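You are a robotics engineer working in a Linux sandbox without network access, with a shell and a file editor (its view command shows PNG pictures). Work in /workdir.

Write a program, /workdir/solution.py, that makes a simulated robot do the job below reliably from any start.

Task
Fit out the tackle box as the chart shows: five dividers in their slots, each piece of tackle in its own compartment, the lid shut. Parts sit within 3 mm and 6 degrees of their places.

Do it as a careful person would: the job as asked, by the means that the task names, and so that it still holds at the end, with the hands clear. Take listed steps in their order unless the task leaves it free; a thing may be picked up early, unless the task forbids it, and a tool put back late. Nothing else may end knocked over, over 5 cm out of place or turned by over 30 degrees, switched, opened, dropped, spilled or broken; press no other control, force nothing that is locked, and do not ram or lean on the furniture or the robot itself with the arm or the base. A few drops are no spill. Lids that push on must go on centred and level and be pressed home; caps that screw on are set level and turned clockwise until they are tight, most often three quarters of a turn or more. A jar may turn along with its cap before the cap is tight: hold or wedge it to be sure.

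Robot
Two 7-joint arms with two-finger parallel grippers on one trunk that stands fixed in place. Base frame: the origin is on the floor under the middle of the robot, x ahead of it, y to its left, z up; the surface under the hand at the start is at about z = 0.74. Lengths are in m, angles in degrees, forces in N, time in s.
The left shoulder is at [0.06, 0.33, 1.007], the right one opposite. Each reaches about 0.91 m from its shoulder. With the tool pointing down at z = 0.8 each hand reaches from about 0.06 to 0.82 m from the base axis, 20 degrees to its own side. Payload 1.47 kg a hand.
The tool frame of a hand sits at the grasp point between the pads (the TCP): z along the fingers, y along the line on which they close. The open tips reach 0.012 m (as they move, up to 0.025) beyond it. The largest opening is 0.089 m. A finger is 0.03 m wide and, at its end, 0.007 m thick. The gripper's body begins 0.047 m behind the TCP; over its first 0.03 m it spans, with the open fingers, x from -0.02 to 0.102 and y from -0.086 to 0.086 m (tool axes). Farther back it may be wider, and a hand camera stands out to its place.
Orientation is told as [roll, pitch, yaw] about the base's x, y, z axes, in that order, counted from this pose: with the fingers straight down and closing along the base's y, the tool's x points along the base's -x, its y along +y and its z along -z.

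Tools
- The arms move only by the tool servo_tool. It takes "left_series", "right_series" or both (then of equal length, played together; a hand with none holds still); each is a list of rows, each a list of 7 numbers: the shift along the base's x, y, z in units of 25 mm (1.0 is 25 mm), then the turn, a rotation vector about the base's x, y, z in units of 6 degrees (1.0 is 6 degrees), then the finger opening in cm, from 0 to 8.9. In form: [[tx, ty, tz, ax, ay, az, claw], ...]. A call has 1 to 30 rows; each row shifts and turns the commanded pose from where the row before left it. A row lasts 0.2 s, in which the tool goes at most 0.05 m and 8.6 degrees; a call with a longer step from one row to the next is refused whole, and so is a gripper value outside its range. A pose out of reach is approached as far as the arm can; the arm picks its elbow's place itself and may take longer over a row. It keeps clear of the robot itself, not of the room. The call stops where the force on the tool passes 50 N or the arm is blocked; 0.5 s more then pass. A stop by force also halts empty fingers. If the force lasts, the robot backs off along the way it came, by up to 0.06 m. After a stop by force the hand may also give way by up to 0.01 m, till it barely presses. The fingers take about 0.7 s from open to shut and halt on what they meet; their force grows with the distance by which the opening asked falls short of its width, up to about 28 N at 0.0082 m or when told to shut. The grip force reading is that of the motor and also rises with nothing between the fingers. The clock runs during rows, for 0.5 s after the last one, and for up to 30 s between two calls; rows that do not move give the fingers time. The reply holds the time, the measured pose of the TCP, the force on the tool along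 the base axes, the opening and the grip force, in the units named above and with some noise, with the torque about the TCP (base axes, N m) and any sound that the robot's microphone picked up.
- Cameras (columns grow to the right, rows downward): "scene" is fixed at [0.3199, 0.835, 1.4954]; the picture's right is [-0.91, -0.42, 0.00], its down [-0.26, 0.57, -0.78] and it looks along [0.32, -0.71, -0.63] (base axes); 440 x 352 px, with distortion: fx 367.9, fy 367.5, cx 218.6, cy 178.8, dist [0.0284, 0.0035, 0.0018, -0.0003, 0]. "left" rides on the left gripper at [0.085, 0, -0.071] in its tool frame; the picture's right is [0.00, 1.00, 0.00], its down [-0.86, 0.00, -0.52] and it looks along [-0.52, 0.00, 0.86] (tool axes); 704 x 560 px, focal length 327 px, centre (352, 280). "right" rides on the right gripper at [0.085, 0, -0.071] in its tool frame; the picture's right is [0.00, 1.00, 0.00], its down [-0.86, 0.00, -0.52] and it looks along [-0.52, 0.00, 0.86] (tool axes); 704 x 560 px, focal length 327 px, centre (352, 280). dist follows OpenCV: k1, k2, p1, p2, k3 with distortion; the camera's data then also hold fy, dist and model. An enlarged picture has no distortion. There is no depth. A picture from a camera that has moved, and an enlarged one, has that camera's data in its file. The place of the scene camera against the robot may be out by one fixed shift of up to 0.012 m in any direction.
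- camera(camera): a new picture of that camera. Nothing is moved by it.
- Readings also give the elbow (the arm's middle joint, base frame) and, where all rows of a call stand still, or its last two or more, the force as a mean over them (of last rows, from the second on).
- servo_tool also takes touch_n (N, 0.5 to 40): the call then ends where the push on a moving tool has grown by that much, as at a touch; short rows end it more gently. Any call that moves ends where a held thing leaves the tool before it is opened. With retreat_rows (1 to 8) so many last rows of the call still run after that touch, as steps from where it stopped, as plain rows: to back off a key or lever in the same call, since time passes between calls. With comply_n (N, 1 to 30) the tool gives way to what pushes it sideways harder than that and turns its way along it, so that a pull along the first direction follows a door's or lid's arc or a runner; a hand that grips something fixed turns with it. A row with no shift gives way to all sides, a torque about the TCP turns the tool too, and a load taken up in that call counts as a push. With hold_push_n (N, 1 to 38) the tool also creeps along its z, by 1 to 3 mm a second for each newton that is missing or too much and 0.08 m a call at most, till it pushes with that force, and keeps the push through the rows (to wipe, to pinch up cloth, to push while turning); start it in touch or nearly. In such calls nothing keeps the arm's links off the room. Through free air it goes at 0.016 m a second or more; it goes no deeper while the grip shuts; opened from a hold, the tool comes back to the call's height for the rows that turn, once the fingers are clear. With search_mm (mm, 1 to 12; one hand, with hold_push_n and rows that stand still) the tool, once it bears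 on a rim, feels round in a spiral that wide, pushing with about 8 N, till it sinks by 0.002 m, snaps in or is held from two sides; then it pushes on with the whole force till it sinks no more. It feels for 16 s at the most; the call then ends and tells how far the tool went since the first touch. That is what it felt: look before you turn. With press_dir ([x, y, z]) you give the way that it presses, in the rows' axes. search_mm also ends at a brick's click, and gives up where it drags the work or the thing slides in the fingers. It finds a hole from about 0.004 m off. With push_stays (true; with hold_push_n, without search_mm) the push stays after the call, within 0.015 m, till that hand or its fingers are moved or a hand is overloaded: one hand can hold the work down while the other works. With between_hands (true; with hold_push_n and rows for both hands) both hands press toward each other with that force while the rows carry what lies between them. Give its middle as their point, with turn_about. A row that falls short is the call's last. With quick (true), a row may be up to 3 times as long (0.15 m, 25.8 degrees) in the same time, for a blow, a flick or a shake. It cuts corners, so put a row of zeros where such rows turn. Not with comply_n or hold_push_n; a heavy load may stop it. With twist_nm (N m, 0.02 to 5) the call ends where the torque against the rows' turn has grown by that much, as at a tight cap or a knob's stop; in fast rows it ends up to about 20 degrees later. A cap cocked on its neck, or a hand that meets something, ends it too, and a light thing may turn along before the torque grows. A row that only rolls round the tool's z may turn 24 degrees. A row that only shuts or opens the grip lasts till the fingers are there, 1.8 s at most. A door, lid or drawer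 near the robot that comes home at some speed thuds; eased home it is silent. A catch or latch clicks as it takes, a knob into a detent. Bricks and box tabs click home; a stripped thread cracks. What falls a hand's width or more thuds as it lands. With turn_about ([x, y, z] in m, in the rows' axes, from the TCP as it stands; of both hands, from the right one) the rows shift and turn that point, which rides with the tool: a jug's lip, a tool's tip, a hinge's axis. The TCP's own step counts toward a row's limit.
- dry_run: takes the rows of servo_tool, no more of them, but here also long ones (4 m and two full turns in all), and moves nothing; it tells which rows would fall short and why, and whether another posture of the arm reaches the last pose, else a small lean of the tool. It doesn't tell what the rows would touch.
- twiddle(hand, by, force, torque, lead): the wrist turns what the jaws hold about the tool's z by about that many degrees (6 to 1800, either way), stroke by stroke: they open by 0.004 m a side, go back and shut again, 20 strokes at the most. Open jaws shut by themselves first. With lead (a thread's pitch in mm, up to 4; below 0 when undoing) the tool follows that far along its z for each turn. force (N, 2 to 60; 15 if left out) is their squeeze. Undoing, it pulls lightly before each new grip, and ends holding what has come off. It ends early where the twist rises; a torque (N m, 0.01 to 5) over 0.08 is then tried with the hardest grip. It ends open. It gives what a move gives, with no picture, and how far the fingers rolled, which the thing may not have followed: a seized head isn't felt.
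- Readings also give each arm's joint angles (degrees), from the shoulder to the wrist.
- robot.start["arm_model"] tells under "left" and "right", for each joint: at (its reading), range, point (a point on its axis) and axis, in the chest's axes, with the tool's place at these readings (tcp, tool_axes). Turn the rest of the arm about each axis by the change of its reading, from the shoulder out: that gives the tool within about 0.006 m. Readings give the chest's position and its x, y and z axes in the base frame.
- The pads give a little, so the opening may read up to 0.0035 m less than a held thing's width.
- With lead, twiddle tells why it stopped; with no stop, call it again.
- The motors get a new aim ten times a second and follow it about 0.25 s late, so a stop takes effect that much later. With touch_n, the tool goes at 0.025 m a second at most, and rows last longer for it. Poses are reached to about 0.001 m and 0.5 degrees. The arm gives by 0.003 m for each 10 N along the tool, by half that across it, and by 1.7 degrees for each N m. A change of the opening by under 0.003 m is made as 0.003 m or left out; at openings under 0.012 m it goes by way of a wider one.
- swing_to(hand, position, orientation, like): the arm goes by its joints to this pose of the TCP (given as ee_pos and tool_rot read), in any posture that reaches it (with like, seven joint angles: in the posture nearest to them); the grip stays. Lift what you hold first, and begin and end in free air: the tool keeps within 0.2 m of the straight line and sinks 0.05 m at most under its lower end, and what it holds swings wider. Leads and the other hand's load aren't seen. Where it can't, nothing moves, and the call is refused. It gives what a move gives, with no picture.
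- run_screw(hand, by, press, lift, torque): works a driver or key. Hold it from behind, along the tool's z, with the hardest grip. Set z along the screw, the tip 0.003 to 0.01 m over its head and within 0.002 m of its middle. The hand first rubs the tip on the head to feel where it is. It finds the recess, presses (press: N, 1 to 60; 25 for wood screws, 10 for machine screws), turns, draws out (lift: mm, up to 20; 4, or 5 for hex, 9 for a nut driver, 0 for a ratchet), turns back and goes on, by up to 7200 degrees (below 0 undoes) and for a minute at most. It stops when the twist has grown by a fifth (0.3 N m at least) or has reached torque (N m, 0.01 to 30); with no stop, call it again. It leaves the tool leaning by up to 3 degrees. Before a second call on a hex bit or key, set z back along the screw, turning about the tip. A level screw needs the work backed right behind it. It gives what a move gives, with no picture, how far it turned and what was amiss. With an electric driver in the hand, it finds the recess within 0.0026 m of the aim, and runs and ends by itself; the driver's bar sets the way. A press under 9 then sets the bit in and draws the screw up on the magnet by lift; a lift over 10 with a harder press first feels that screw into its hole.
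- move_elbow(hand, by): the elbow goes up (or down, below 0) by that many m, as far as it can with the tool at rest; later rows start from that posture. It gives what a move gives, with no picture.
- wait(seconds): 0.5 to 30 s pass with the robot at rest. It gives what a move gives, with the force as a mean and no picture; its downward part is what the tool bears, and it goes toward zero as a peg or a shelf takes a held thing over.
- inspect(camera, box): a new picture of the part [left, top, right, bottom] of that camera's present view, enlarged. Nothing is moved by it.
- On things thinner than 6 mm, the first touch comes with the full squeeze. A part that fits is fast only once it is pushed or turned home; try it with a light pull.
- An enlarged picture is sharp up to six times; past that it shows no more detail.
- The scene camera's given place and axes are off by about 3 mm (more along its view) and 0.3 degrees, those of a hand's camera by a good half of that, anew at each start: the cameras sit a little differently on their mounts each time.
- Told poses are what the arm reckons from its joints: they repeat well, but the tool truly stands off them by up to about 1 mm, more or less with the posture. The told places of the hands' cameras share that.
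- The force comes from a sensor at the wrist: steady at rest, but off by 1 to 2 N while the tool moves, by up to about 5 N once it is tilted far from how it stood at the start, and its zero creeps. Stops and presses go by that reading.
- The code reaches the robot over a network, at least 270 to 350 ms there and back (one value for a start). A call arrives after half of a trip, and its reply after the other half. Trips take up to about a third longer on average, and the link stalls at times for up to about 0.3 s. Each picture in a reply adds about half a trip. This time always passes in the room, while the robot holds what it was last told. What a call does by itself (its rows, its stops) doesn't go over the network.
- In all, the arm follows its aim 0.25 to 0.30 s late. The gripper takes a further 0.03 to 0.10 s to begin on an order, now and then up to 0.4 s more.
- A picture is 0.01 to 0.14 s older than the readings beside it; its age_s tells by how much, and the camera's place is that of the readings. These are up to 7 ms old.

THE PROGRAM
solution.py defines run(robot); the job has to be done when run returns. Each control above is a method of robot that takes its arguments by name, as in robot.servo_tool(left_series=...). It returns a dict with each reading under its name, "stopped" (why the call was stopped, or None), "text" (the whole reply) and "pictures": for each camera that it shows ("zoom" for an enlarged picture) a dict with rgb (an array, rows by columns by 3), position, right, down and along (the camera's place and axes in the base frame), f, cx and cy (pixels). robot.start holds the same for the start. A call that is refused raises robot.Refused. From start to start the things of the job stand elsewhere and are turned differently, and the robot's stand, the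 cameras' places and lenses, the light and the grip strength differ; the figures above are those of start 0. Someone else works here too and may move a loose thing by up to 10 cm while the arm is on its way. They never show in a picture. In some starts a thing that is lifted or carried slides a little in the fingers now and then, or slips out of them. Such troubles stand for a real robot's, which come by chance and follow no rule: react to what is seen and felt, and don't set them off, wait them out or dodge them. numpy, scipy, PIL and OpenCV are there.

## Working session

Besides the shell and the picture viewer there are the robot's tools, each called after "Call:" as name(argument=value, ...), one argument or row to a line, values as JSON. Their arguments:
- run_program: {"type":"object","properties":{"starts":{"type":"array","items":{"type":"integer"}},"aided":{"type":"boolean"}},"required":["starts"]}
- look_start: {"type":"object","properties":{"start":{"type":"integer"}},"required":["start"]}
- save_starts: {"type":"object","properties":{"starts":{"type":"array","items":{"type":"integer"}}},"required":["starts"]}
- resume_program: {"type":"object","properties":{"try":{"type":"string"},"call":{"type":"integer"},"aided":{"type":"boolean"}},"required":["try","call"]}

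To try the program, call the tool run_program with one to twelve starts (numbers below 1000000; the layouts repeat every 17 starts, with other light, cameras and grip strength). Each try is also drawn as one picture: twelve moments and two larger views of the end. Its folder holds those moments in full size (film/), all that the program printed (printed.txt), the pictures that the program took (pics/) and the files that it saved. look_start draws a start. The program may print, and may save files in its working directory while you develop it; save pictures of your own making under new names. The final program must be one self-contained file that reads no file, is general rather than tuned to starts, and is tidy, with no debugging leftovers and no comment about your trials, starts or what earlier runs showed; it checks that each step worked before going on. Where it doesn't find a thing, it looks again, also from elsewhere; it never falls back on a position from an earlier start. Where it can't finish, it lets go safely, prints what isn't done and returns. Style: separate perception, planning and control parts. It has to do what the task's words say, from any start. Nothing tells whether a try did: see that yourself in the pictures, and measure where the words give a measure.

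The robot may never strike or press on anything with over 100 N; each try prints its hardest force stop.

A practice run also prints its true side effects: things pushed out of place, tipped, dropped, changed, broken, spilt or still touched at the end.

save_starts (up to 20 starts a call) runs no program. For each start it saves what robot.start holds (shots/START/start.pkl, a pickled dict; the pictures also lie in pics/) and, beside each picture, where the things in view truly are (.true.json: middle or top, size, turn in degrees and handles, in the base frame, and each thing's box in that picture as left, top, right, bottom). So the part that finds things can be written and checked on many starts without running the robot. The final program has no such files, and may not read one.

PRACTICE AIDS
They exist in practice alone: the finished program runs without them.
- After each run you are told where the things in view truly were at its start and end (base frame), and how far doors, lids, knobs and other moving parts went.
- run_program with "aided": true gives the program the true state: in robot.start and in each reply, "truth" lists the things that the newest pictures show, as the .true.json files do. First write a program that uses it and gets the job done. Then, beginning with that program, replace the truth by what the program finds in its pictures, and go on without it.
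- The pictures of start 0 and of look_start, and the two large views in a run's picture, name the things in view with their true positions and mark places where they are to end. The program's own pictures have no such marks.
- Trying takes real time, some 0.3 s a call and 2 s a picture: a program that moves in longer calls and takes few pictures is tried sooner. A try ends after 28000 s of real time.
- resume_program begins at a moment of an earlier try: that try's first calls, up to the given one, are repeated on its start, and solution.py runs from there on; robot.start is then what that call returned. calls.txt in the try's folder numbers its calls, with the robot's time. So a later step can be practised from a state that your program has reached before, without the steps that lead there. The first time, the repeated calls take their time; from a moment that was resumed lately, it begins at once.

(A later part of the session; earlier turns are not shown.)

```bash
cd /workdir; cat src/b_models.py src/c_view.py
```

```text
# ======================================================================================================================
# Models of the things and of the hand
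# ======================================================================================================================

TABLE_Z = 0.74
WORK_AREA = np.array([[0.15, -0.75], [0.92, 0.6]])

# The box's frame lies in the middle of its rim, x toward the hinge and y to the left.
BOX_HALF = np.array([0.0825, 0.116])
BOX_HEIGHT = 0.036
WALL = 0.003
LANES, SLOTS = 3, 5
LANE_PITCH = (2 * BOX_HALF[0] - WALL) / LANES
SLOT_PITCH = 2 * (BOX_HALF[1] - WALL) / (SLOTS + 1)
RIM_Z = TABLE_Z + BOX_HEIGHT
FLOOR_Z = TABLE_Z + 0.0035


def lane_x(lane):
    """Lanes count from the front."""
    return (lane - (LANES - 1) / 2) * LANE_PITCH


def slot_y(slot):
    """Slots count from 1 at the left; 0 and SLOTS + 1 are the end walls."""
    return ((SLOTS + 1) / 2 - slot) * SLOT_PITCH


WIDE_OPEN = 0.0888
CAMERA = Pose(np.array([0.085, 0.0, -0.071]), turn([0, -31.1, 0]) @ spin(90))


def tip_reach(gap):
    """How far the finger tips stand out beyond the TCP; they swing on links."""
    return float(np.sqrt(0.055 ** 2 - (gap / 2 - 0.009) ** 2)) - 0.0299


@dataclass(frozen=True, eq=False)
class Block:
    """A cuboid: the pose of its middle and its half sizes."""
    pose: Pose
    half: np.ndarray

    @staticmethod
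    def spanning(low, high, frame=Pose()):
        low, high = np.array(low, float), np.array(high, float)
        return Block(frame @ Pose((low + high) / 2), np.abs(high - low) / 2)

    def moved(self, frame):
        return Block(frame @ self.pose, self.half)

    def distance(self, points):
        """How far one point, or each of a list of points, lies outside the block; below 0 inside it."""
        excess = np.ascontiguousarray((np.abs(self.pose.local(points)) - self.half).T)
        return np.sqrt((np.maximum(excess, 0) ** 2).sum(0)) + np.minimum(excess.max(0), 0)

    def entry(self, origin, rays):
        """After how many of its lengths each ray from the origin enters the block; infinite where it misses."""
        start, along = self.pose.local(origin), rays @ self.pose.R + 1e-12
        first, second = (-self.half - start) / along, (self.half - start) / along
        near, far = np.minimum(first, second).max(-1), np.maximum(first, second).min(-1)
        return np.where((near <= far) & (near > 0), near, np.inf)

    def grown(self, margin):
        return Block(self.pose, self.half + margin)

    def corners(self):
        return self.pose.apply(grid([-1, 1], [-1, 1], [-1, 1]) * self.half)

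    def surface(self, spacing):
        points = grid(*(np.linspace(-1, 1, int(np.ceil(2 * half / spacing)) + 1) for half in self.half))
        return self.pose.apply(points[np.abs(points).max(1) > 0.999] * self.half)


PAD_HALF = 0.015


def finger_blocks(gap):
    """The fingers in the tool frame: a plate with a narrower bar on its back, which tapers toward the tip."""
    tip, pad = tip_reach(gap), gap / 2
    layers = ((PAD_HALF, 0, 0.0075, 0), (0.009, 0.0075, 0.01, 0.0015), (0.009, 0.01, 0.0137, 0.006))
    return [Block.spanning((-width, side * (pad + inner), tip - low), (width, side * (pad + outer), tip - 0.044))
            for side in (-1, 1) for width, inner, outer, low in layers]


def body_blocks(gap):
    """The rest of the hand in the tool frame: links, housing, wrist and camera."""
    tip, pad, elbow = tip_reach(gap), gap / 2, 0.054 + 0.37 * gap
    blocks = [Block.spanning((-0.027, -0.054, -0.045), (0.027, 0.054, -0.080)),
              Block.spanning((-0.057, -0.050, -0.080), (0.045, 0.050, -0.150)),
              Block.spanning((-0.050, -0.050, -0.150), (0.050, 0.050, -0.290)),
              Block.spanning((0.045, -0.016, -0.064), (0.104, 0.016, -0.125))]
    for side in (-1, 1):
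        blocks += [Block.spanning((-0.015, side * pad, tip - 0.039), (0.015, side * (pad + 0.018), tip - 0.070)),
                   Block.spanning((-0.009, side * pad, tip - 0.049), (0.009, side * (pad + 0.028), tip - 0.070)),
                   Block.spanning((-0.008, side * pad, tip - 0.057), (0.008, side * (pad + 0.038), tip - 0.080)),
                   Block.spanning((-0.008, side * 0.04, tip - 0.066), (0.008, side * elbow, tip - 0.095))]
    return blocks


def hand_blocks(tool, gap):
    return [block.moved(tool) for block in finger_blocks(gap) + body_blocks(gap)]


def floor_block(box):
    return Block.spanning((*-BOX_HALF, -BOX_HEIGHT), (*BOX_HALF, FLOOR_Z - RIM_Z), box)


def wall_blocks(box):
    x, y = BOX_HALF
    spans = [((middle - WALL / 2, -y, -BOX_HEIGHT), (middle + WALL / 2, y, 0))
             for middle in lane_x(np.arange(LANES + 1) - 0.5)]
    spans += [((-x, side * y, -BOX_HEIGHT), (x, side * (y - WALL), 0)) for side in (-1, 1)]
    return [Block.spanning(low, high, box) for low, high in spans]


def rib_blocks(box):
    """The pairs of ribs that form the slots."""
    return [Block(box @ Pose(np.array([x, y, -BOX_HEIGHT / 2 - 0.001])), np.array([0.0045, 0.004, BOX_HEIGHT / 2]))
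            for x, y in grid(lane_x(np.arange(LANES + 1) - 0.5), slot_y(np.arange(1, SLOTS + 1)))]


LID_OPEN = 125.0
HINGE = np.array([0.084, 0.0, 0.001])
LID_LENGTH, TAB_END = 0.167, 0.180


def lid_frame(box, angle):
    """The lid's frame: the origin on the hinge, the lid along -x."""
    return box @ Pose(HINGE, turn([0, angle, 0]))


def lid_blocks(box, angle=LID_OPEN):
    frame = lid_frame(box, angle)
    return [Block.spanning((0, -BOX_HALF[1], -0.001), (-LID_LENGTH, BOX_HALF[1], 0.003), frame),
            Block.spanning((-LID_LENGTH, -0.02, -0.001), (-TAB_END, 0.02, 0.004), frame)]


def spindle(profile, flatness=1.0):
    """Points on a body along x, from its half widths in mm at places along it."""
    angles = np.linspace(0, 2 * np.pi, 16, endpoint=False)
    return np.array([(x, width * np.cos(angle), flatness * width * np.sin(angle))
                     for x, width in profile.items() for angle in angles]) / 1000


def drum(profile):
    """Points on a body round z, from its radii in mm at heights along it."""
    angles = np.linspace(0, 2 * np.pi, 32, endpoint=False)
    return np.array([(radius * np.cos(angle), radius * np.sin(angle), z)
                     for z, radius in profile.items() for angle in angles]) / 1000


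def slab(*size):
    return grid([-1, 1], [-1, 1], [-1, 1]) * size / 2000


def lure(profile):
    return spindle(profile, 8 / max(profile.values()))


@dataclass(frozen=True)
class Hold:
    """A place for the pads on a thing, with a cost for choosing it.

    The finger tips reach past the thing's middle by the bite. Lengthwise the pads are centred on the place or, with a
    side of -1 or 1, begin there and lie wholly on that side of it.
    """
    bite: float
    place: float = 0.0
    side: int = 0
    cost: float = 0.0


def lure_holds(tails, waist):
    """Fingers fit into a lane only round a lure's thin tail; its waist serves for moving it on the table."""
    return (*(Hold(0.006, place, -1, cost) for place, cost in zip(tails, (0, 1, 8))), Hold(0.0055, waist, 0, 3))


@dataclass(frozen=True, eq=False)
class Kind:
    """A kind of thing: its convex parts, and the ranges of hue, saturation and value of its own colour.

    A long thing has x toward its head or its white stem, a round one z along its axis, a plate y through its faces.
    A mottled thing shows its colours on at least the coloured share of its outline, round the mark along its x.
    It lies at the pitch. The shades are its colours where it mirrors a lamp or lies in the dark. An eye is given by its
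    place along x, how far to either side it may show, and the colour of its ring. Counting lip and eyelets, its middle
    lies at the centre along its x.
    """
    name: str
    form: str
    parts: tuple
    colour: tuple
    holds: tuple = ()
    mottled: bool = True
    coloured: float = 0.3
    mark: float = 0.0
    pitch: float = 0.0
    shades: tuple = ()
    eye: tuple = None
    centre: float = 0.0

    @cached_property
    def points(self):
        return np.concatenate(self.parts)

    @cached_property
    def half(self):
        return np.abs(self.points).max(0)

    @cached_property
    def faces(self):
        return [np.unique(ConvexHull(part).equations.round(6), axis=0) for part in self.parts]

    @cached_property
    def skin(self):
        """Points about a millimetre apart along all of the thing's edges."""
        edges = [part[[face[corner - 1], face[corner]]] for part in self.parts for face in ConvexHull(part).simplices
                 for corner in range(3)]
        points = np.concatenate([np.linspace(*edge, int(np.linalg.norm(edge[1] - edge[0]) / 0.001) + 2)
                                 for edge in edges])
        return points[np.unique(points.round(3), axis=0, return_index=True)[1]]

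    @cached_property
    def rough_skin(self):
        return self.skin[np.unique(np.round(self.skin / 0.004), axis=0, return_index=True)[1]]

    def resting(self, pose, z):
        """The pose at that height at which the thing's lowest point lies on the level z."""
        return pose.raised(z - pose.apply(self.points)[:, 2].min())


MINNOW = Kind("minnow", "long", (lure({44: 2, 37: 5.5, 29: 8.3, 19: 9.9, 9: 10.2, -1: 9.6, -11: 8.2, -46: 2}),),
              ((100, 150), (0.3, 1), (0.12, 1)), lure_holds((-0.021, -0.015, -0.03), 0.007))
PENCIL = Kind("pencil", "long",
              (lure({46: 2.5, 38: 5.5, 28: 8, 15: 9.6, 0: 10.5, -12: 10.2, -24: 8.6, -35: 6.1, -46: 2}),),
              ((300, 345), (0.16, 1), (0.15, 1)),
              (*lure_holds((-0.022, -0.027, -0.034), -0.003), Hold(0.006, 0.022, 1, 1)),
              eye=(0.034, 0.003, ((15, 75), (0.08, 0.6), (0.1, 1))), centre=0.0006)
CRANK = Kind("crank", "long",
             (lure({27: 2, 23: 7.5, 16.5: 10.8, 9.5: 12.3, 2.5: 12.5, -6.5: 11, -15.5: 7.5, -27.5: 2}),),
             ((19, 31), (0.62, 1), (0.2, 1)), lure_holds((-0.0055, -0.008, -0.0155), 0.0035),
             shades=(((22, 38), (0.54, 1), (0.88, 1)),), eye=(0.0165, 0.006, ((35, 75), (0.15, 0.55), (0.1, 1))),
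             centre=0.0011)
POPPER = Kind("popper", "long", (lure({40: 11, 10: 11.5, 0: 11, -10: 9.3, -20: 7, -40: 2.3}),),
              ((347, 369), (0.42, 1), (0.12, 1)), lure_holds((-0.019, -0.014, -0.027), 0.005), mark=-0.005)
FLOAT = Kind("float", "long", (spindle({27: 1.3, 10: 4.8, -2: 7.5, -10: 8.8, -15: 8.8, -22: 6, -26: 2}),
                               spindle({50: 1.3, 20: 1.3}), spindle({-20: 2, -50: 2})),
             ((6, 20), (0.58, 1), (0.2, 1)),
             (Hold(0.0055, -0.002), Hold(0.0055, -0.009, 0, 0.5), Hold(0.0055, 0.004, 1, 4), Hold(0.0035, 0.013, 1, 8)),
             coloured=0.18, mark=-0.026, pitch=7.0)
SINKER = Kind("sinker", "round", (drum({-11.5: 9, -3: 11.15, 1: 10.4, 6: 8, 11: 3.5}),),
              ((0, 360), (0, 0.17), (0.1, 0.62)), (Hold(0.0058),), coloured=0.4)
TUB = Kind("bead tub", "round", (drum({-11: 12, 5.5: 12}), drum({5.5: 13, 11: 13})), ((240, 290), (0.3, 1), (0.08, 1)),
           (Hold(-0.0062, cost=1), Hold(0.002)), coloured=0.2)
SPOOL = Kind("leader spool", "round", (drum({-8: 21, 8: 21}),), ((200, 235), (0.35, 1), (0.1, 1)), (Hold(0.002),),
             coloured=0.15)
SNUG = (SINKER, CRANK)  # The fingers that hold these fill a lane from wall to wall.
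LURES = (MINNOW, PENCIL, CRANK, POPPER)
TACKLE = (*LURES, SINKER, TUB, FLOAT, SPOOL)

DIVIDER = Kind("divider", "plate", (slab(50, 3, 31),), ((30, 50), (0.54, 1), (0.18, 1)), (Hold(0.001),), mottled=False,
               shades=(((35, 55), (0.425, 1), (0.66, 1)), ((30, 50), (0.7, 1), (0.08, 1)),
                       ((50, 62), (0.36, 1), (0.78, 1))))
SHINING_EDGE = ((36, 66), (0.12, 1), (0.6, 1))
DIVIDER_COUNT = 5
DRAWING_HALF = np.array([0.1125, 0.16])
TABLE_WOOD = ((14, 30), (0.12, 0.65), (0.12, 1))
LIGHT_WOOD = ((30, 45), (0.15, 1), (0.15, 1))
BOARD = Kind("tackle board", "board", (slab(220, 230, 12),), LIGHT_WOOD, mottled=False)
RACK = Kind("divider rack", "board", (slab(100, 200, 12),), LIGHT_WOOD, mottled=False)
BOARD_Z = TABLE_Z + 2 * BOARD.half[2]

TABLE = Block.spanning((0.1, -1.5, 0), (1.5, 1.5, TABLE_Z))
RACK_PITCH, RAIL_HEIGHT = 0.04, 0.008


def board_blocks(board):
    """The tackle board with the rails and pegs of its cradle."""
    top = BOARD.half[2]
    return ([Block(board, BOARD.half)]
            + [Block.spanning((x - 0.002, 0.029, top), (x + 0.002, 0.053, top + 0.005), board) for x in (0.018, 0.038)]
            + [Block.spanning((0.022, y - 0.003, top), (0.036, y + 0.003, top + 0.007), board) for y in (0.007, 0.09)])


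def rack_places(rack):
    """The poses in which dividers stand in the rack."""
    return [rack @ Pose(np.array([0, RACK_PITCH * (place - (DIVIDER_COUNT - 1) / 2), RACK.half[2] + DIVIDER.half[2]]))
            for place in range(DIVIDER_COUNT)]


def rack_blocks(rack):
    """The rack with a pair of rails at each place."""
    low = -DIVIDER.half[2]
    return [Block(rack, RACK.half)] + [
        Block.spanning((-0.029, side * 0.0025, low), (0.029, side * 0.0065, low + RAIL_HEIGHT), place)
        for place in rack_places(rack) for side in (-1, 1)]


def divider_seat(box, lane, slot):
    return box @ Pose(np.array([lane_x(lane), slot_y(slot), FLOOR_Z - RIM_Z + DIVIDER.half[2]]))


# ======================================================================================================================
# Perception
# ======================================================================================================================

TINTS = 80


def white_point(picture):
    """A camera's colour cast, from the grey floor that shows beside the warmer wood in a picture's upper half."""
    rgb = np.asarray(picture["rgb"], np.float32) / 255
    rgb = cv2.GaussianBlur(rgb[:len(rgb) // 2], (0, 0), 1.5).reshape(-1, 3)
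    rgb = rgb[(rgb.min(1) > 0.08) & (rgb.max(1) < 0.95)]
    if len(rgb) < 500:
        return np.ones(3, np.float32)
    coolness = np.log(rgb[:, 2] / rgb[:, 0])
    white = np.median(rgb[coolness > np.percentile(coolness, 90) - 0.15], 0)
    return white / white.mean()


class View:
    """A hand camera's picture with the camera's pose, corrected for its colour cast and the error of its mount."""

    def __init__(self, picture, side, mount_error, white, hands):
        axes = np.column_stack([picture["right"], picture["down"], picture["along"]])
        self.told = Pose(np.array(picture["position"], float), Rotation.from_matrix(axes).as_matrix())
        self.camera = self.told @ mount_error
        self.focal = float(picture["f"])
        self.centre = np.array([picture["cx"], picture["cy"]], float) - 0.5
        self.rgb = np.minimum(np.asarray(picture["rgb"], np.float32) / 255 / white, 1 / white.max())
        self.hue, self.sat, self.val = cv2.split(cv2.cvtColor(cv2.GaussianBlur(self.rgb, (0, 0), 0.8),
                                                              cv2.COLOR_RGB2HSV))
        self.side, self.hands, self._masks = side, list(hands), {}

    @cached_property
    def tint(self):
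        """Each pixel's colour, apart from its brightness, as two indices below TINTS."""
        level = np.log(cv2.GaussianBlur(self.rgb, (0, 0), 0.8) + 0.04)
        return np.clip((level[..., [0, 2]] - level[..., [1]]) / 0.03 + TINTS / 2, 0, TINTS - 1).astype(np.uint8)

    def project(self, points):
        local = self.camera.local(points)
        return local[..., :2] / np.maximum(local[..., 2:], 1e-3) * self.focal + self.centre

    def rays(self, pixels):
        flat = (np.asarray(pixels, float) - self.centre) / self.focal
        return np.concatenate([flat, np.ones_like(flat[..., :1])], -1) @ self.camera.R.T

    def on_level(self, pixels, z):
        rays = self.rays(pixels)
        return self.camera.p + rays * (z - self.camera.p[2]) / np.minimum(rays[..., 2:], -1e-3)

    def sample(self, image, points, outside=0.0):
        """The image's values where the points appear."""
        pixels = self.project(points)
        return ndimage.map_coordinates(np.asarray(image, np.float32), [pixels[..., 1], pixels[..., 0]], order=1,
                                       cval=outside)

    def hidden(self, pixels, depth, blocks=()):
        """Which pixels lie outside the picture, or show a hand or one of the blocks nearer than the depth."""
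        rays, size = self.rays(pixels), np.array(self.val.shape[::-1])
        result = ((pixels < 2) | (pixels > size - 3)).any(-1)
        for block in [*self.hands, *blocks]:
            result |= block.grown(0.0015).entry(self.camera.p, rays) < depth
        return result

    def pixel(self, point):
        return np.clip(np.round(self.project(point)), 0, np.array(self.val.shape[::-1]) - 1).astype(int)

    def faces(self, point, radius):
        """Whether a ball round the point comes into the picture."""
        depth, outside = self.depth(point), np.linalg.norm(self.project(point) - self.pixel(point))
        return depth > 0.04 and outside < 1 + radius * self.focal / depth

    def depth(self, point):
        return self.camera.local(point)[..., 2]

    def colour(self, hue, sat=(0, 1), val=(0, 1)):
        """The mask of pixels within the given ranges."""
        if (hue, sat, val) not in self._masks:
            self._masks[hue, sat, val] = (((self.hue - hue[0]) % 360 <= hue[1] - hue[0]) & (self.sat >= sat[0])
                                          & (self.sat <= sat[1]) & (self.val >= val[0])
                                          & (np.minimum(self.val, 1) <= val[1]))
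        return self._masks[hue, sat, val]

    def own_colour(self, kind):
        return reduce(np.logical_or, (self.colour(*shade) for shade in kind.shades), self.colour(*kind.colour))
```

```bash
cd /workdir; cat src/k_scene.py
```

```text
@dataclass
class Scene:
    """What is known of the table at present. It is stale once something is found to have been moved."""
    box: Pose = None
    lid: float = LID_OPEN
    chart: Chart = None
    board: Pose = None
    rack: Pose = None
    things: list = field(default_factory=list)
    seated: set = field(default_factory=set)
    bare: dict = field(default_factory=dict)
    stale: bool = False

    def move_box(self, box):
        """Takes a new pose of the box; what lies in it goes along."""
        box = box.at_height(RIM_Z)
        for thing in self.things:
            if self.is_over_box(thing.pose.p):
                thing.pose = box @ self.box.inverse() @ thing.pose
        self.box = box

    def move_rack(self, rack):
        """Takes a new pose of the rack; what stands in it goes along."""
        for thing in filter(self.is_racked, self.things):
            thing.pose = rack @ self.rack.inverse() @ thing.pose
        self.rack = rack

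    def things_of(self, kind):
        return [thing for thing in self.things if thing.kind is kind]

    def is_over_box(self, point, margin=0.0):
        return (np.abs(self.box.local(point)[:2]) < BOX_HALF + margin).all()

    def is_on_box_floor(self, thing):
        return (self.is_over_box(thing.pose.p) and thing.pose.apply(thing.kind.points)[:, 2].min() < FLOOR_Z + 0.002
                and flattened(thing.kind, thing.pose).apart(thing.pose)[1] < 5)

    def is_racked(self, thing):
        return thing.kind is DIVIDER and self.rack is not None and any(
            thing.pose.apart(place)[0] < 0.008 and thing.pose.apart(place)[1] < 1 for place in rack_places(self.rack))

    def is_seated(self, thing):
        return thing.kind is DIVIDER and any(thing.pose.apart(divider_seat(self.box, *slot))[0] < 0.012
                                             for slot in self.seated)

    def is_packed(self, kind):
        return any(thing.match > 0 and lies_in(thing, self.box, self.chart.compartments[kind])
                   for thing in self.things_of(kind))

    def levels(self, thing):
        """The heights on which a thing may lie where it is."""
        def over(board, kind, margin):
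            points = board.local(thing.pose.apply(thing.kind.rough_skin))
            return (np.abs(points[:, :2]) < kind.half[:2] + margin).all(1)

        if self.is_over_box(thing.pose.p):
            return (FLOOR_Z,) if thing.pose.p[2] < RIM_Z - 0.008 else (FLOOR_Z, RIM_Z)
        edge = -0.008 if thing.kind is DIVIDER else 0.005
        if self.rack is None or over(self.rack, RACK, edge).any():
            return TABLE_Z, BOARD_Z, BOARD_Z + RAIL_HEIGHT
        if self.board and over(self.board, BOARD, 0.0).all():
            return (BOARD_Z,)
        return (TABLE_Z, BOARD_Z) if self.board is None or over(self.board, BOARD, edge).any() else (TABLE_Z,)

    def spool_rests(self, point):
        """The poses in which the spool can lie with its middle over a point: flat, or leaning on the board's edge."""
        if self.is_over_box(point):
            return [SPOOL.resting(Pose(point), FLOOR_Z)]
        outward = np.ones(3)
        if self.board:
            local = self.board.local(point) * [1, 1, 0]
            outward = self.board.R @ (local - np.clip(local, -BOARD.half, BOARD.half))
        gap = np.linalg.norm(outward)
        leaning = spin(heading(outward)) @ turn([0, np.interp(gap, (0, 0.005, 0.018, 0.022), (38, 33, 19, 17)), 0])
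        return [SPOOL.resting(Pose(point, axes), level) for axes, level, can_be in (
            (np.eye(3), BOARD_Z, gap < 0.003), (leaning, TABLE_Z, 0 < gap < 0.025), (np.eye(3), TABLE_Z, gap > 0.019))
            if can_be]

    def room(self, points):
        """How far round each of the points the table is bare."""
        cells = ((points[:, :2] - WORK_AREA[0]) / PLAN_CELL).T
        return np.max([np.zeros(len(points))]
                      + [ndimage.map_coordinates(plan, cells, order=0) for plan in self.bare.values()], 0)

    def boards(self):
        return (board_blocks(self.board) if self.board else []) + (rack_blocks(self.rack) if self.rack else [])

    def screens(self, thing=None):
        """What may hide a thing from a camera."""
        if self.box is None:
            return []
        blocks = wall_blocks(self.box) + lid_blocks(self.box, self.lid) + ([self.chart.block] if self.chart else [])
        blocks += [Block(divider_seat(self.box, *slot), DIVIDER.half) for slot in self.seated]
        if thing is not None:
            blocks += [Block(other.pose, DIVIDER.half) for other in self.things_of(DIVIDER) if other is not thing]
            points = thing.pose.apply(thing.kind.rough_skin)
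            blocks += [block for block in nearby(self.boards(), thing.pose.p, 0.04)
                       if block.corners()[:, 2].max() > min(points[:, 2].max(), BOARD_Z + RAIL_HEIGHT - 0.0005)
                       and is_clear(points, [block], -0.002)]
        return blocks

    def obstacles(self, apart_from=None):
        return ([TABLE] + self.screens() + ([floor_block(self.box), *rib_blocks(self.box)] if self.box else [])
                + self.boards() + [thing for thing in self.things if thing is not apart_from])


def lies_in(thing, box, cell):
    """Whether a thing lies down in a compartment."""
    points = box.local(thing.pose.apply(thing.kind.points)) - cell.middle
    return (np.abs(points[:, :2]) < cell.half + 0.005).all() and points[:, 2].max() < -0.001


def faces_right(thing, box, cell):
    """Whether a thing is turned roughly as the chart shows it."""
    if thing.kind.form == "long":
        return abs(wrap(thing.pose.yaw - box.yaw - 90 * cell.head)) < 45
    return thing.kind is not TUB or thing.pose.R[2, 2] > 0.7


def neat_pose(thing, box, cell):
    """The thing's pose, slid to the middle of a compartment and turned along its lane."""
    pose = thing.pose.shifted((box.apply(cell.middle) - thing.pose.apply([thing.kind.centre, 0, 0])) * [1, 1, 0])
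    return pose.turned(UP * wrap(box.yaw + 90 - pose.yaw, 180)) if thing.kind.form == "long" else pose


# ---- Ways and viewpoints ---------------------------------------------------------------------------------------------

def plan_route(reach, start, yaw, goal, gap, obstacles, load):
    """Poses to pass through to a goal, with the hand and its load clear of the obstacles; None if there are none."""
    def room(pose):
        free = hand_clearance(pose, gap, obstacles, 0.02)
        return free if load is None else clearance(load.points(pose), obstacles, free)

    def routes():
        yield [goal]
        for height, drawn_in in product((0.8, 0.85, 0.9, 0.98), (0.02, 0.1, 0.2)):
            height = max(height, min(start.p[2], goal.p[2]))
            yield [*(reach.within(pose.at_height(max(pose.p[2], height)), drawn_in) for pose in (start, goal)), goal]

    if room(goal) < 0:
        return None
    wanted, best = min(room(start), room(goal)) - 0.003, (0.0, None)
    for route in routes():
        least = np.inf
        for pose in reach.sweep(start, yaw, route, 0.02, 12.0):
            least = min(least, room(pose), 0.02 + reach.spare(pose))
            if least < min(best[0], wanted):
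                break
        if least >= wanted:
            return route
        if least > best[0]:
            best = (least, route)
    return best[1]


def camera_pose(position, target, above=8.0):
    """The tool pose that has its camera at a position, looking over a target so that the fingers don't hide it."""
    sight = np.asarray(target) - position
    pitch = angle_between(CAMERA.R[:, 2], UP) - angle_between(sight, -UP) - above
    return Pose(np.array(position, float), tool_pose(position, heading(sight), pitch).R) @ Pose(-CAMERA.p)


def close_view(reach, point, yaw, obstacles):
    """The cost and the tool pose of the best view of a point from near by, with a yaw near the given one; or None."""
    options = []
    for offset, pitch, roll in product((-15, 0, 15), (0, -15, 15, -30), (0, -15, 15)):
        tool = tool_pose(point, yaw + offset, pitch, roll) @ Pose(np.array([0, 0, -0.1]))
        options.append((reach.strain(tool) + lean_cost(tool.R[2, 2]) + abs(offset) / 10, tool))
    for cost, tool in sorted(options, key=lambda option: option[0]):
        camera = (tool @ CAMERA).p
        if (cost < np.inf and hand_clearance(tool, WIDE_OPEN, obstacles) > 0.02
                and all(block.entry(camera, point - camera) > 0.8 for block in obstacles if isinstance(block, Block))):
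            return cost, tool
    return None


def watch_posts(box, sign, bearings):
    """Tool poses at one side of the box, from which the camera sees what is held over it."""
    return [camera_pose(box.apply(spin(-sign * bearing) @ [-0.35, 0, 0.15]), box.p) for bearing in bearings]


# ---- Taking hold and letting go --------------------------------------------------------------------------------------

@dataclass(frozen=True, eq=False)
class Load:
    """A thing between the fingers: its pose in the tool frame and the opening that it leaves them."""
    kind: Kind
    pose: Pose
    width: float

    @property
    def opening(self):
        """An opening that just frees it."""
        return self.width + (0.008 if self.kind is DIVIDER else 0.0022)

    def slid(self, pose, width):
        """The load at another pose between the fingers, which keep it in their middle."""
        return Load(self.kind, pose.shifted([0, self.pose.p[1] - pose.p[1], 0]), width)

    def points(self, tool):
        return (tool @ self.pose).apply(self.kind.rough_skin)


@dataclass(frozen=True, eq=False)
class Grasp:
    """A tool pose round a thing, the load that it makes, and the opening to come with."""
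    tool: Pose
    load: Load
    opening: float

    @property
    def way_in(self):
        return most_downward(self.tool.R[:, 1])


@dataclass(frozen=True, eq=False)
class Rest:
    """A pose in which a thing may be left, from which heights it may be let go, and how far along x it may be off."""
    pose: Pose
    cost: float
    drops: tuple
    leeway: float = 0.0


@dataclass(frozen=True, eq=False)
class Release:
    """Where to let go of a thing for a rest; it is then above that rest by the drop and beside it by the shift."""
    rest: Rest
    tool: Pose
    drop: float
    shift: np.ndarray


COST_LIMIT = 52.0
BOX_REACH = 0.672  # From a shoulder to the middle of a box whose back lane and lid the hand can still get at.
GENTLE_DROP, SNUG_DROP = 0.012, 0.0095
TURNING_HOLDS = (Hold(0.0055), Hold(0.0055, 0.009, 0, 1), Hold(0.0055, -0.009, 0, 1))
PLAYS = ((0.0045, 9), (0.007, 5), (0.012, 2), (0.018, 0))  # By how much open fingers clear a thing, and its cost.
PAD = grid(np.linspace(-PAD_HALF, PAD_HALF, 61), [0.0], np.linspace(-0.012, 0, 13))


def most_downward(closing):
    return unit(closing * closing[2] - UP)


def closing_lines(thing):
    """The directions along which the fingers may close on a thing, each with the pose to go by and the holds."""
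    kind, pose = thing.kind, thing.pose
    if kind.form == "plate":
        by_edges = tuple(Hold(0.0013, place, 0, 2) for place in (-0.01, 0.01, 0.0))
        lines = [(pose.R[:, 1], kind.holds)] if abs(pose.R[2, 1]) < 0.8 else []
        lines += [(line, by_edges) for line in pose.R.T[::2] if abs(line[2]) < 0.55 and abs(pose.R[2, 1]) > 0.3]
        return [(sign * line, pose, holds) for line, holds in lines for sign in (-1, 1)]
    axis = pose.R[:, 0 if kind.form == "long" else 2]
    upright = abs(axis[2]) > 0.7
    level = unit(cross(axis, [0, 1, 0] if upright else UP))
    lines = [turn(axis * angle) @ level for angle in range(0, 360, 15 if upright else 10)]
    if kind.form == "long":
        return [(line, pose, kind.holds) for line in lines if abs(line[2]) < 0.55]
    stands = axis[2] > 0.7 or (upright and kind is SPOOL)

    def rolled(line):
        return Pose(pose.p, np.column_stack([cross(line, axis), line, axis]))

    by_ends = [(sign * axis, rolled(level), (Hold(0.004, 0, 0, 3),)) for sign in (-1, 1) if abs(axis[2]) < 0.4]
    return by_ends + [(line, rolled(line), kind.holds if stands else TURNING_HOLDS)
                      for line in lines if abs(line[2]) < 0.55]


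def tips_at(pose, axes, hold):
    """The tool's axes at the middle between the finger tips, placed for a hold on a thing."""
    line, pad = axes[:, 1], PAD @ axes.T
    along, down = min(pose.R.T, key=lambda axis: abs(axis[2]) + 5 * abs(axis @ line)), most_downward(line)
    if hold.side:
        corner = PAD_HALF * axes[:, 0] * -np.sign(hold.side * along @ axes[:, 0])
        return Pose(pose.p + hold.place * along - corner + hold.bite / (axes[:, 2] @ down) * axes[:, 2], axes)
    depth = pad @ down
    chord = (pad @ along)[depth > depth.max() - 0.003]
    middle = (chord.max() + chord.min()) / 2
    return Pose(pose.p + (hold.place - middle) * along + (hold.bite - depth.max()) * down, axes)


def grasp_at(kind, pose, tips, hold, obstacles):
    """The cost of the best grasp with the finger tips about as given, and that grasp; None where there's no room."""
    skin, down = tips.local(pose.apply(kind.skin)), most_downward(tips.R[:, 1])
    between = skin[(np.abs(skin[:, 0]) <= PAD_HALF) & (skin[:, 2] <= 0), 1]
    if len(between) < 4:
        return None
    width, thin = np.ptp(between), kind is DIVIDER and hold not in kind.holds
    asides = (0,) if hold.side or thin else (0, -0.004, 0.004, -0.008, 0.008)
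    shorts = (0, 0.0015, 0.003)[:2 if hold.side else 3] if hold.bite > 0.005 and kind is not SINKER else (0,)
    near, margin = nearby(obstacles, tips.p, 0.07), 0.0001 if thin else 0.0012

    def has_room(tool, play):
        return all(is_clear(finger_points(tool.shifted(-back * down), width + 1.15 * play), near,
                            margin / 2 if 0 < play < 0.005 else margin) for back in (0, 0.015))

    options = []
    for aside, short in product(asides, shorts):
        cost = abs(aside) * 300 + short * 1500
        tool = tips.shifted(tips.R @ [aside, 0, -tip_reach(width)] - short * down)
        if all(cost < option[0] for option in options) and has_room(tool, 0.0):
            plays = takewhile(lambda way: has_room(tool, way[0]), PLAYS)
            options += [(cost + extra, play, tool) for play, extra in plays]
    if not options:
        return None
    cost, play, tool = min(options, key=lambda option: option[0])
    room = min(clearance(body_points(tool.shifted(-back * down), gap), obstacles, 0.015)
               for back, gap in ((0, width + play), (0.065, max(width + play, 0.05))))
    grasp = Grasp(tool, Load(kind, tool.inverse() @ pose, width), width + play)
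    return (cost + 300 * (0.015 - room), grasp) if room > 0.005 else None


def release_at(reach, load, rest, obstacles, give=0.0):
    """The cost of letting go as near to a rest as the hand has room for, and that release; None where it has none.

    The fingers' margin is less by the give.
    """
    lowest = rest.pose @ load.pose.inverse()
    if reach.strain(lowest.raised(0.04)) == np.inf:
        return None
    near, options = nearby(obstacles, lowest.p, 0.06), []
    margins = ((load.width, 0.0004),) if load.kind in SNUG else ((load.width, 0.001), (load.opening, 0.0005))

    def fits(tool):
        return (all(is_clear(finger_points(tool.raised(up), gap), near, margin - give)
                    for up, (gap, margin) in product((0, 0.008, 0.016), margins))
                and is_clear(body_points(tool, load.opening), obstacles, 0.004))

    for slide in (0, 0.0015, -0.0015, 0.003, -0.003, 0.0038, 0.005, -0.005, 0.007):
        shift, cost = slide * unit(rest.pose.R[:, 0] * [1, 1, 0] + 1e-9), (slide / 0.002) ** 2
        if abs(slide) > rest.leeway or any(cost >= option[0] for option in options):
            continue
        if fits(lowest.shifted(shift).raised(rest.drops[1])):
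            drop = next(drop for drop in (*np.arange(*rest.drops, 0.0015), rest.drops[1])
                        if fits(lowest.shifted(shift).raised(drop)))
            options.append((cost + (drop / 0.004) ** 2, Release(rest, lowest.shifted(shift).raised(drop), drop, shift)))
    if not options:
        return None
    cost, release = min(options, key=lambda option: option[0])
    room = clearance(body_points(release.tool, load.opening), obstacles, 0.01)
    cost += reach.strain(release.tool.raised(0.03)) + 300 * (0.01 - room)
    return (cost, release) if cost < np.inf else None


def in_order(options, work_out, patience=25):
    """Yields (cost, result), cheap ones first; work_out gives an option's further cost and its result, or None."""
    ready = []
    for number, (cost, *option) in enumerate(sorted(options, key=lambda option: option[0])):
        while ready and (ready[0][0] <= cost or len(ready) >= patience):
            yield heapq.heappop(ready)[::2]
        worked = work_out(*option) if cost < COST_LIMIT else None
        if worked:
            heapq.heappush(ready, (cost + worked[0], number, worked[1]))
    yield from (entry[::2] for entry in sorted(ready))


def plan_releases(reach, load, rests, obstacles):
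    """The ways, best first, to leave a load in one of the rests; those that are a tight fit come last."""
    options = [(rest.cost + lean_cost(rest.pose.R[2] @ load.pose.R[2]), rest) for rest in rests]
    for give in (0.0, 0.0005):
        yield from in_order(options, partial(release_at, reach, load, obstacles=obstacles, give=give))


def approaches(reach, thing):
    """The ways to come at a thing: each one's cost, the thing's pose to go by, the finger tips' pose and the hold."""
    pitches = (0, -8, 8, -16, 16, -24, 24, -34, 34, -45, 45, -52, 52)
    for (line, pose, holds), pitch in product(closing_lines(thing), pitches):
        along = turn(line * pitch) @ most_downward(line)
        for hold in holds:
            tips = tips_at(pose, np.column_stack([cross(line, along), line, along]), hold)
            cost = reach.strain(tips.shifted(0.03 * UP - 0.025 * along)) + lean_cost(along[2]) + 18 * line[2] ** 2
            if cost < COST_LIMIT:
                yield cost + hold.cost, pose, tips, hold


def plan_grasps(reach, thing, obstacles):
    """The easy grasps of a thing by each of its holds, best first, wherever it is to go."""
    ways = sorted(approaches(reach, thing), key=lambda way: way[0])
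    options = [way for hold in {way[3] for way in ways} for way in islice((one for one in ways if one[3] == hold), 8)]
    return in_order(options, lambda *approach: grasp_at(thing.kind, *approach, obstacles))


def plan_transfers(reach, thing, rests, obstacles):
    """The pairs of a grasp and a release, best first, that bring a thing to one of the rests."""
    near, options = nearby(obstacles, thing.pose.p, 0.3), []
    ups, rest_costs = np.reshape([rest.pose.R[2] for rest in rests], (-1, 3)), [rest.cost for rest in rests]
    for cost, pose, tips, hold in approaches(reach, thing):
        costs = cost + lean_cost(ups @ pose.R.T @ tips.R[:, 2]) + rest_costs
        options += [(costs[index], (pose, tips, hold), rests[index]) for index in np.flatnonzero(costs < COST_LIMIT)]

    @lru_cache(maxsize=None)
    def grasp_for(approach):
        return grasp_at(thing.kind, *approach, near)

    def work_out(approach, rest):
        grasp = grasp_for(approach)
        release = grasp and release_at(reach, grasp[1].load, rest, obstacles)
        return release and (grasp[0] + release[0], (grasp[1], release[1]))

    return in_order(options, work_out)


def compartment_rests(box, cell, kind, rough=False):
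    """The ways to lie in a compartment as the chart shows it; if rough, any way up and let go from the rim's height."""
    if kind.form == "long":
        turns = [(0.15 * abs(roll) + (pitch / 4) ** 2,
                  spin(90 * cell.head) @ turn([0, kind.pitch + pitch, 0]) @ turn([roll, 0, 0]))
                 for roll, pitch in product((0, -7, 7, -18, 18) if rough else (0, -7, 7), (0, -7, 7))]
    else:
        sides = (0, 180) if kind is SPOOL else range(0, 360, 90) if rough else (0,)
        turns = [(3 * (roll != pitch), spin(yaw) @ turn([roll, pitch, 0]) @ turn([0, side, 0]))
                 for yaw, side in product(range(0, 360, 90), sides)
                 for roll, pitch in ((0, 0), (7, 0), (-7, 0), (0, 7), (0, -7))]
    leeway = cell.half[1] - kind.half[0] - 0.0015 if kind.form == "long" else 0.0
    drops = (SNUG_DROP if kind in SNUG else 0.0, 0.034 if rough else GENTLE_DROP)
    return [Rest(kind.resting(box @ Pose(cell.middle, axes), FLOOR_Z + 0.0005), cost, drops, leeway)
            for cost, axes in turns]


def slot_rests(box, lane, slot):
    return [Rest(divider_seat(box, lane, slot) @ Pose(R=turn([over, 0, 0]) @ spin(yaw)), 0.0, (0.0, GENTLE_DROP))
            for over, yaw in product((0, 180), (0, 180))]


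def table_turns(scene, kind, start, righting):
    """The costs and the orientations, in the box's axes, of the ways in which a thing may be set on the table.

    One move turns a thing over by a quarter at most. When righting, it has to end upright or more so than it starts;
    a squat thing that is left on the edge of its base drops onto that base.
    """
    if kind.form == "long":
        head = 90 * scene.chart.compartments[kind].head
        return [(abs(yaw) / 20 + (pitch / 6) ** 2 + abs(roll) / 6,
                 spin(head + yaw) @ turn([0, kind.pitch + pitch, 0]) @ turn([roll, 0, 0]))
                for yaw, pitch, roll in product((0, -45, 45, -90, 90, 180), (0, -12, 12), (0, -12, 12))]
    sides = [*range(0, 360, 90), *((-28, -14, 14, 28) if righting and kind in (TUB, SINKER) else ())]
    tilts = [turn([0, side, 0]) @ spin(90 * (kind is DIVIDER)) for side in sides]
    upright = abs if kind in (SPOOL, DIVIDER) else float
    return [(abs(wrap(yaw, 180)) / (45 if abs(tilt[2, 2]) < 0.5 else 180)
             + min(2, 4 * np.sqrt(1 - upright(tilt[2, 2]))) * (1 if abs(tilt[2, 2]) < 0.5 else 3), spin(yaw) @ tilt)
            for tilt, yaw in product(tilts, range(0, 360, 30))
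            if not righting or upright(tilt[2, 2]) > min(upright(start.R[2, 2]) + 0.5, 0.85)]


def table_rests(scene, kind, start, apart_from=None, righting=False):
    """Rests on bare parts of the table, preferably in front of the box, where both hands can get at a thing."""
    obstacles, ideal = scene.obstacles(apart_from)[1:], scene.box.apply([-BOX_HALF[0] - 0.045, 0, -BOX_HEIGHT])
    spots = np.pad(grid(*(np.arange(low, high, 0.01) for low, high in WORK_AREA.T)), ((0, 0), (0, 1)))
    spots = spots[scene.room(spots) > 0.03] + TABLE_Z * UP
    costs = (np.linalg.norm(spots - ideal, axis=1) + 0.4 * np.linalg.norm(spots - start.p, axis=1)
             - 2 * np.minimum(scene.room(spots), 0.055))
    chosen = []
    for spot in spots[np.argsort(costs)]:
        if (len(chosen) < 4 and all(np.linalg.norm(spot - other) > 0.07 for other in chosen)
                and is_clear(spot + UP * np.array([[0.005], [0.06], [0.12]]), obstacles, 0.04)):
            chosen.append(spot)
    rests = [Rest(kind.resting(Pose(spot, scene.box.R @ axes), TABLE_Z), cost + 1.5 * number,
                  (0.0, 0.0 if kind is DIVIDER and abs(axes[2, 1]) < 0.5 else 0.006))
             for (number, spot), (cost, axes) in product(enumerate(chosen), table_turns(scene, kind, start, righting))]
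    return [rest for rest in rests for points in [rest.pose.apply(kind.rough_skin)]
            if scene.room(points).min() > 0.015 and is_clear(points, obstacles, 0.02)]
```

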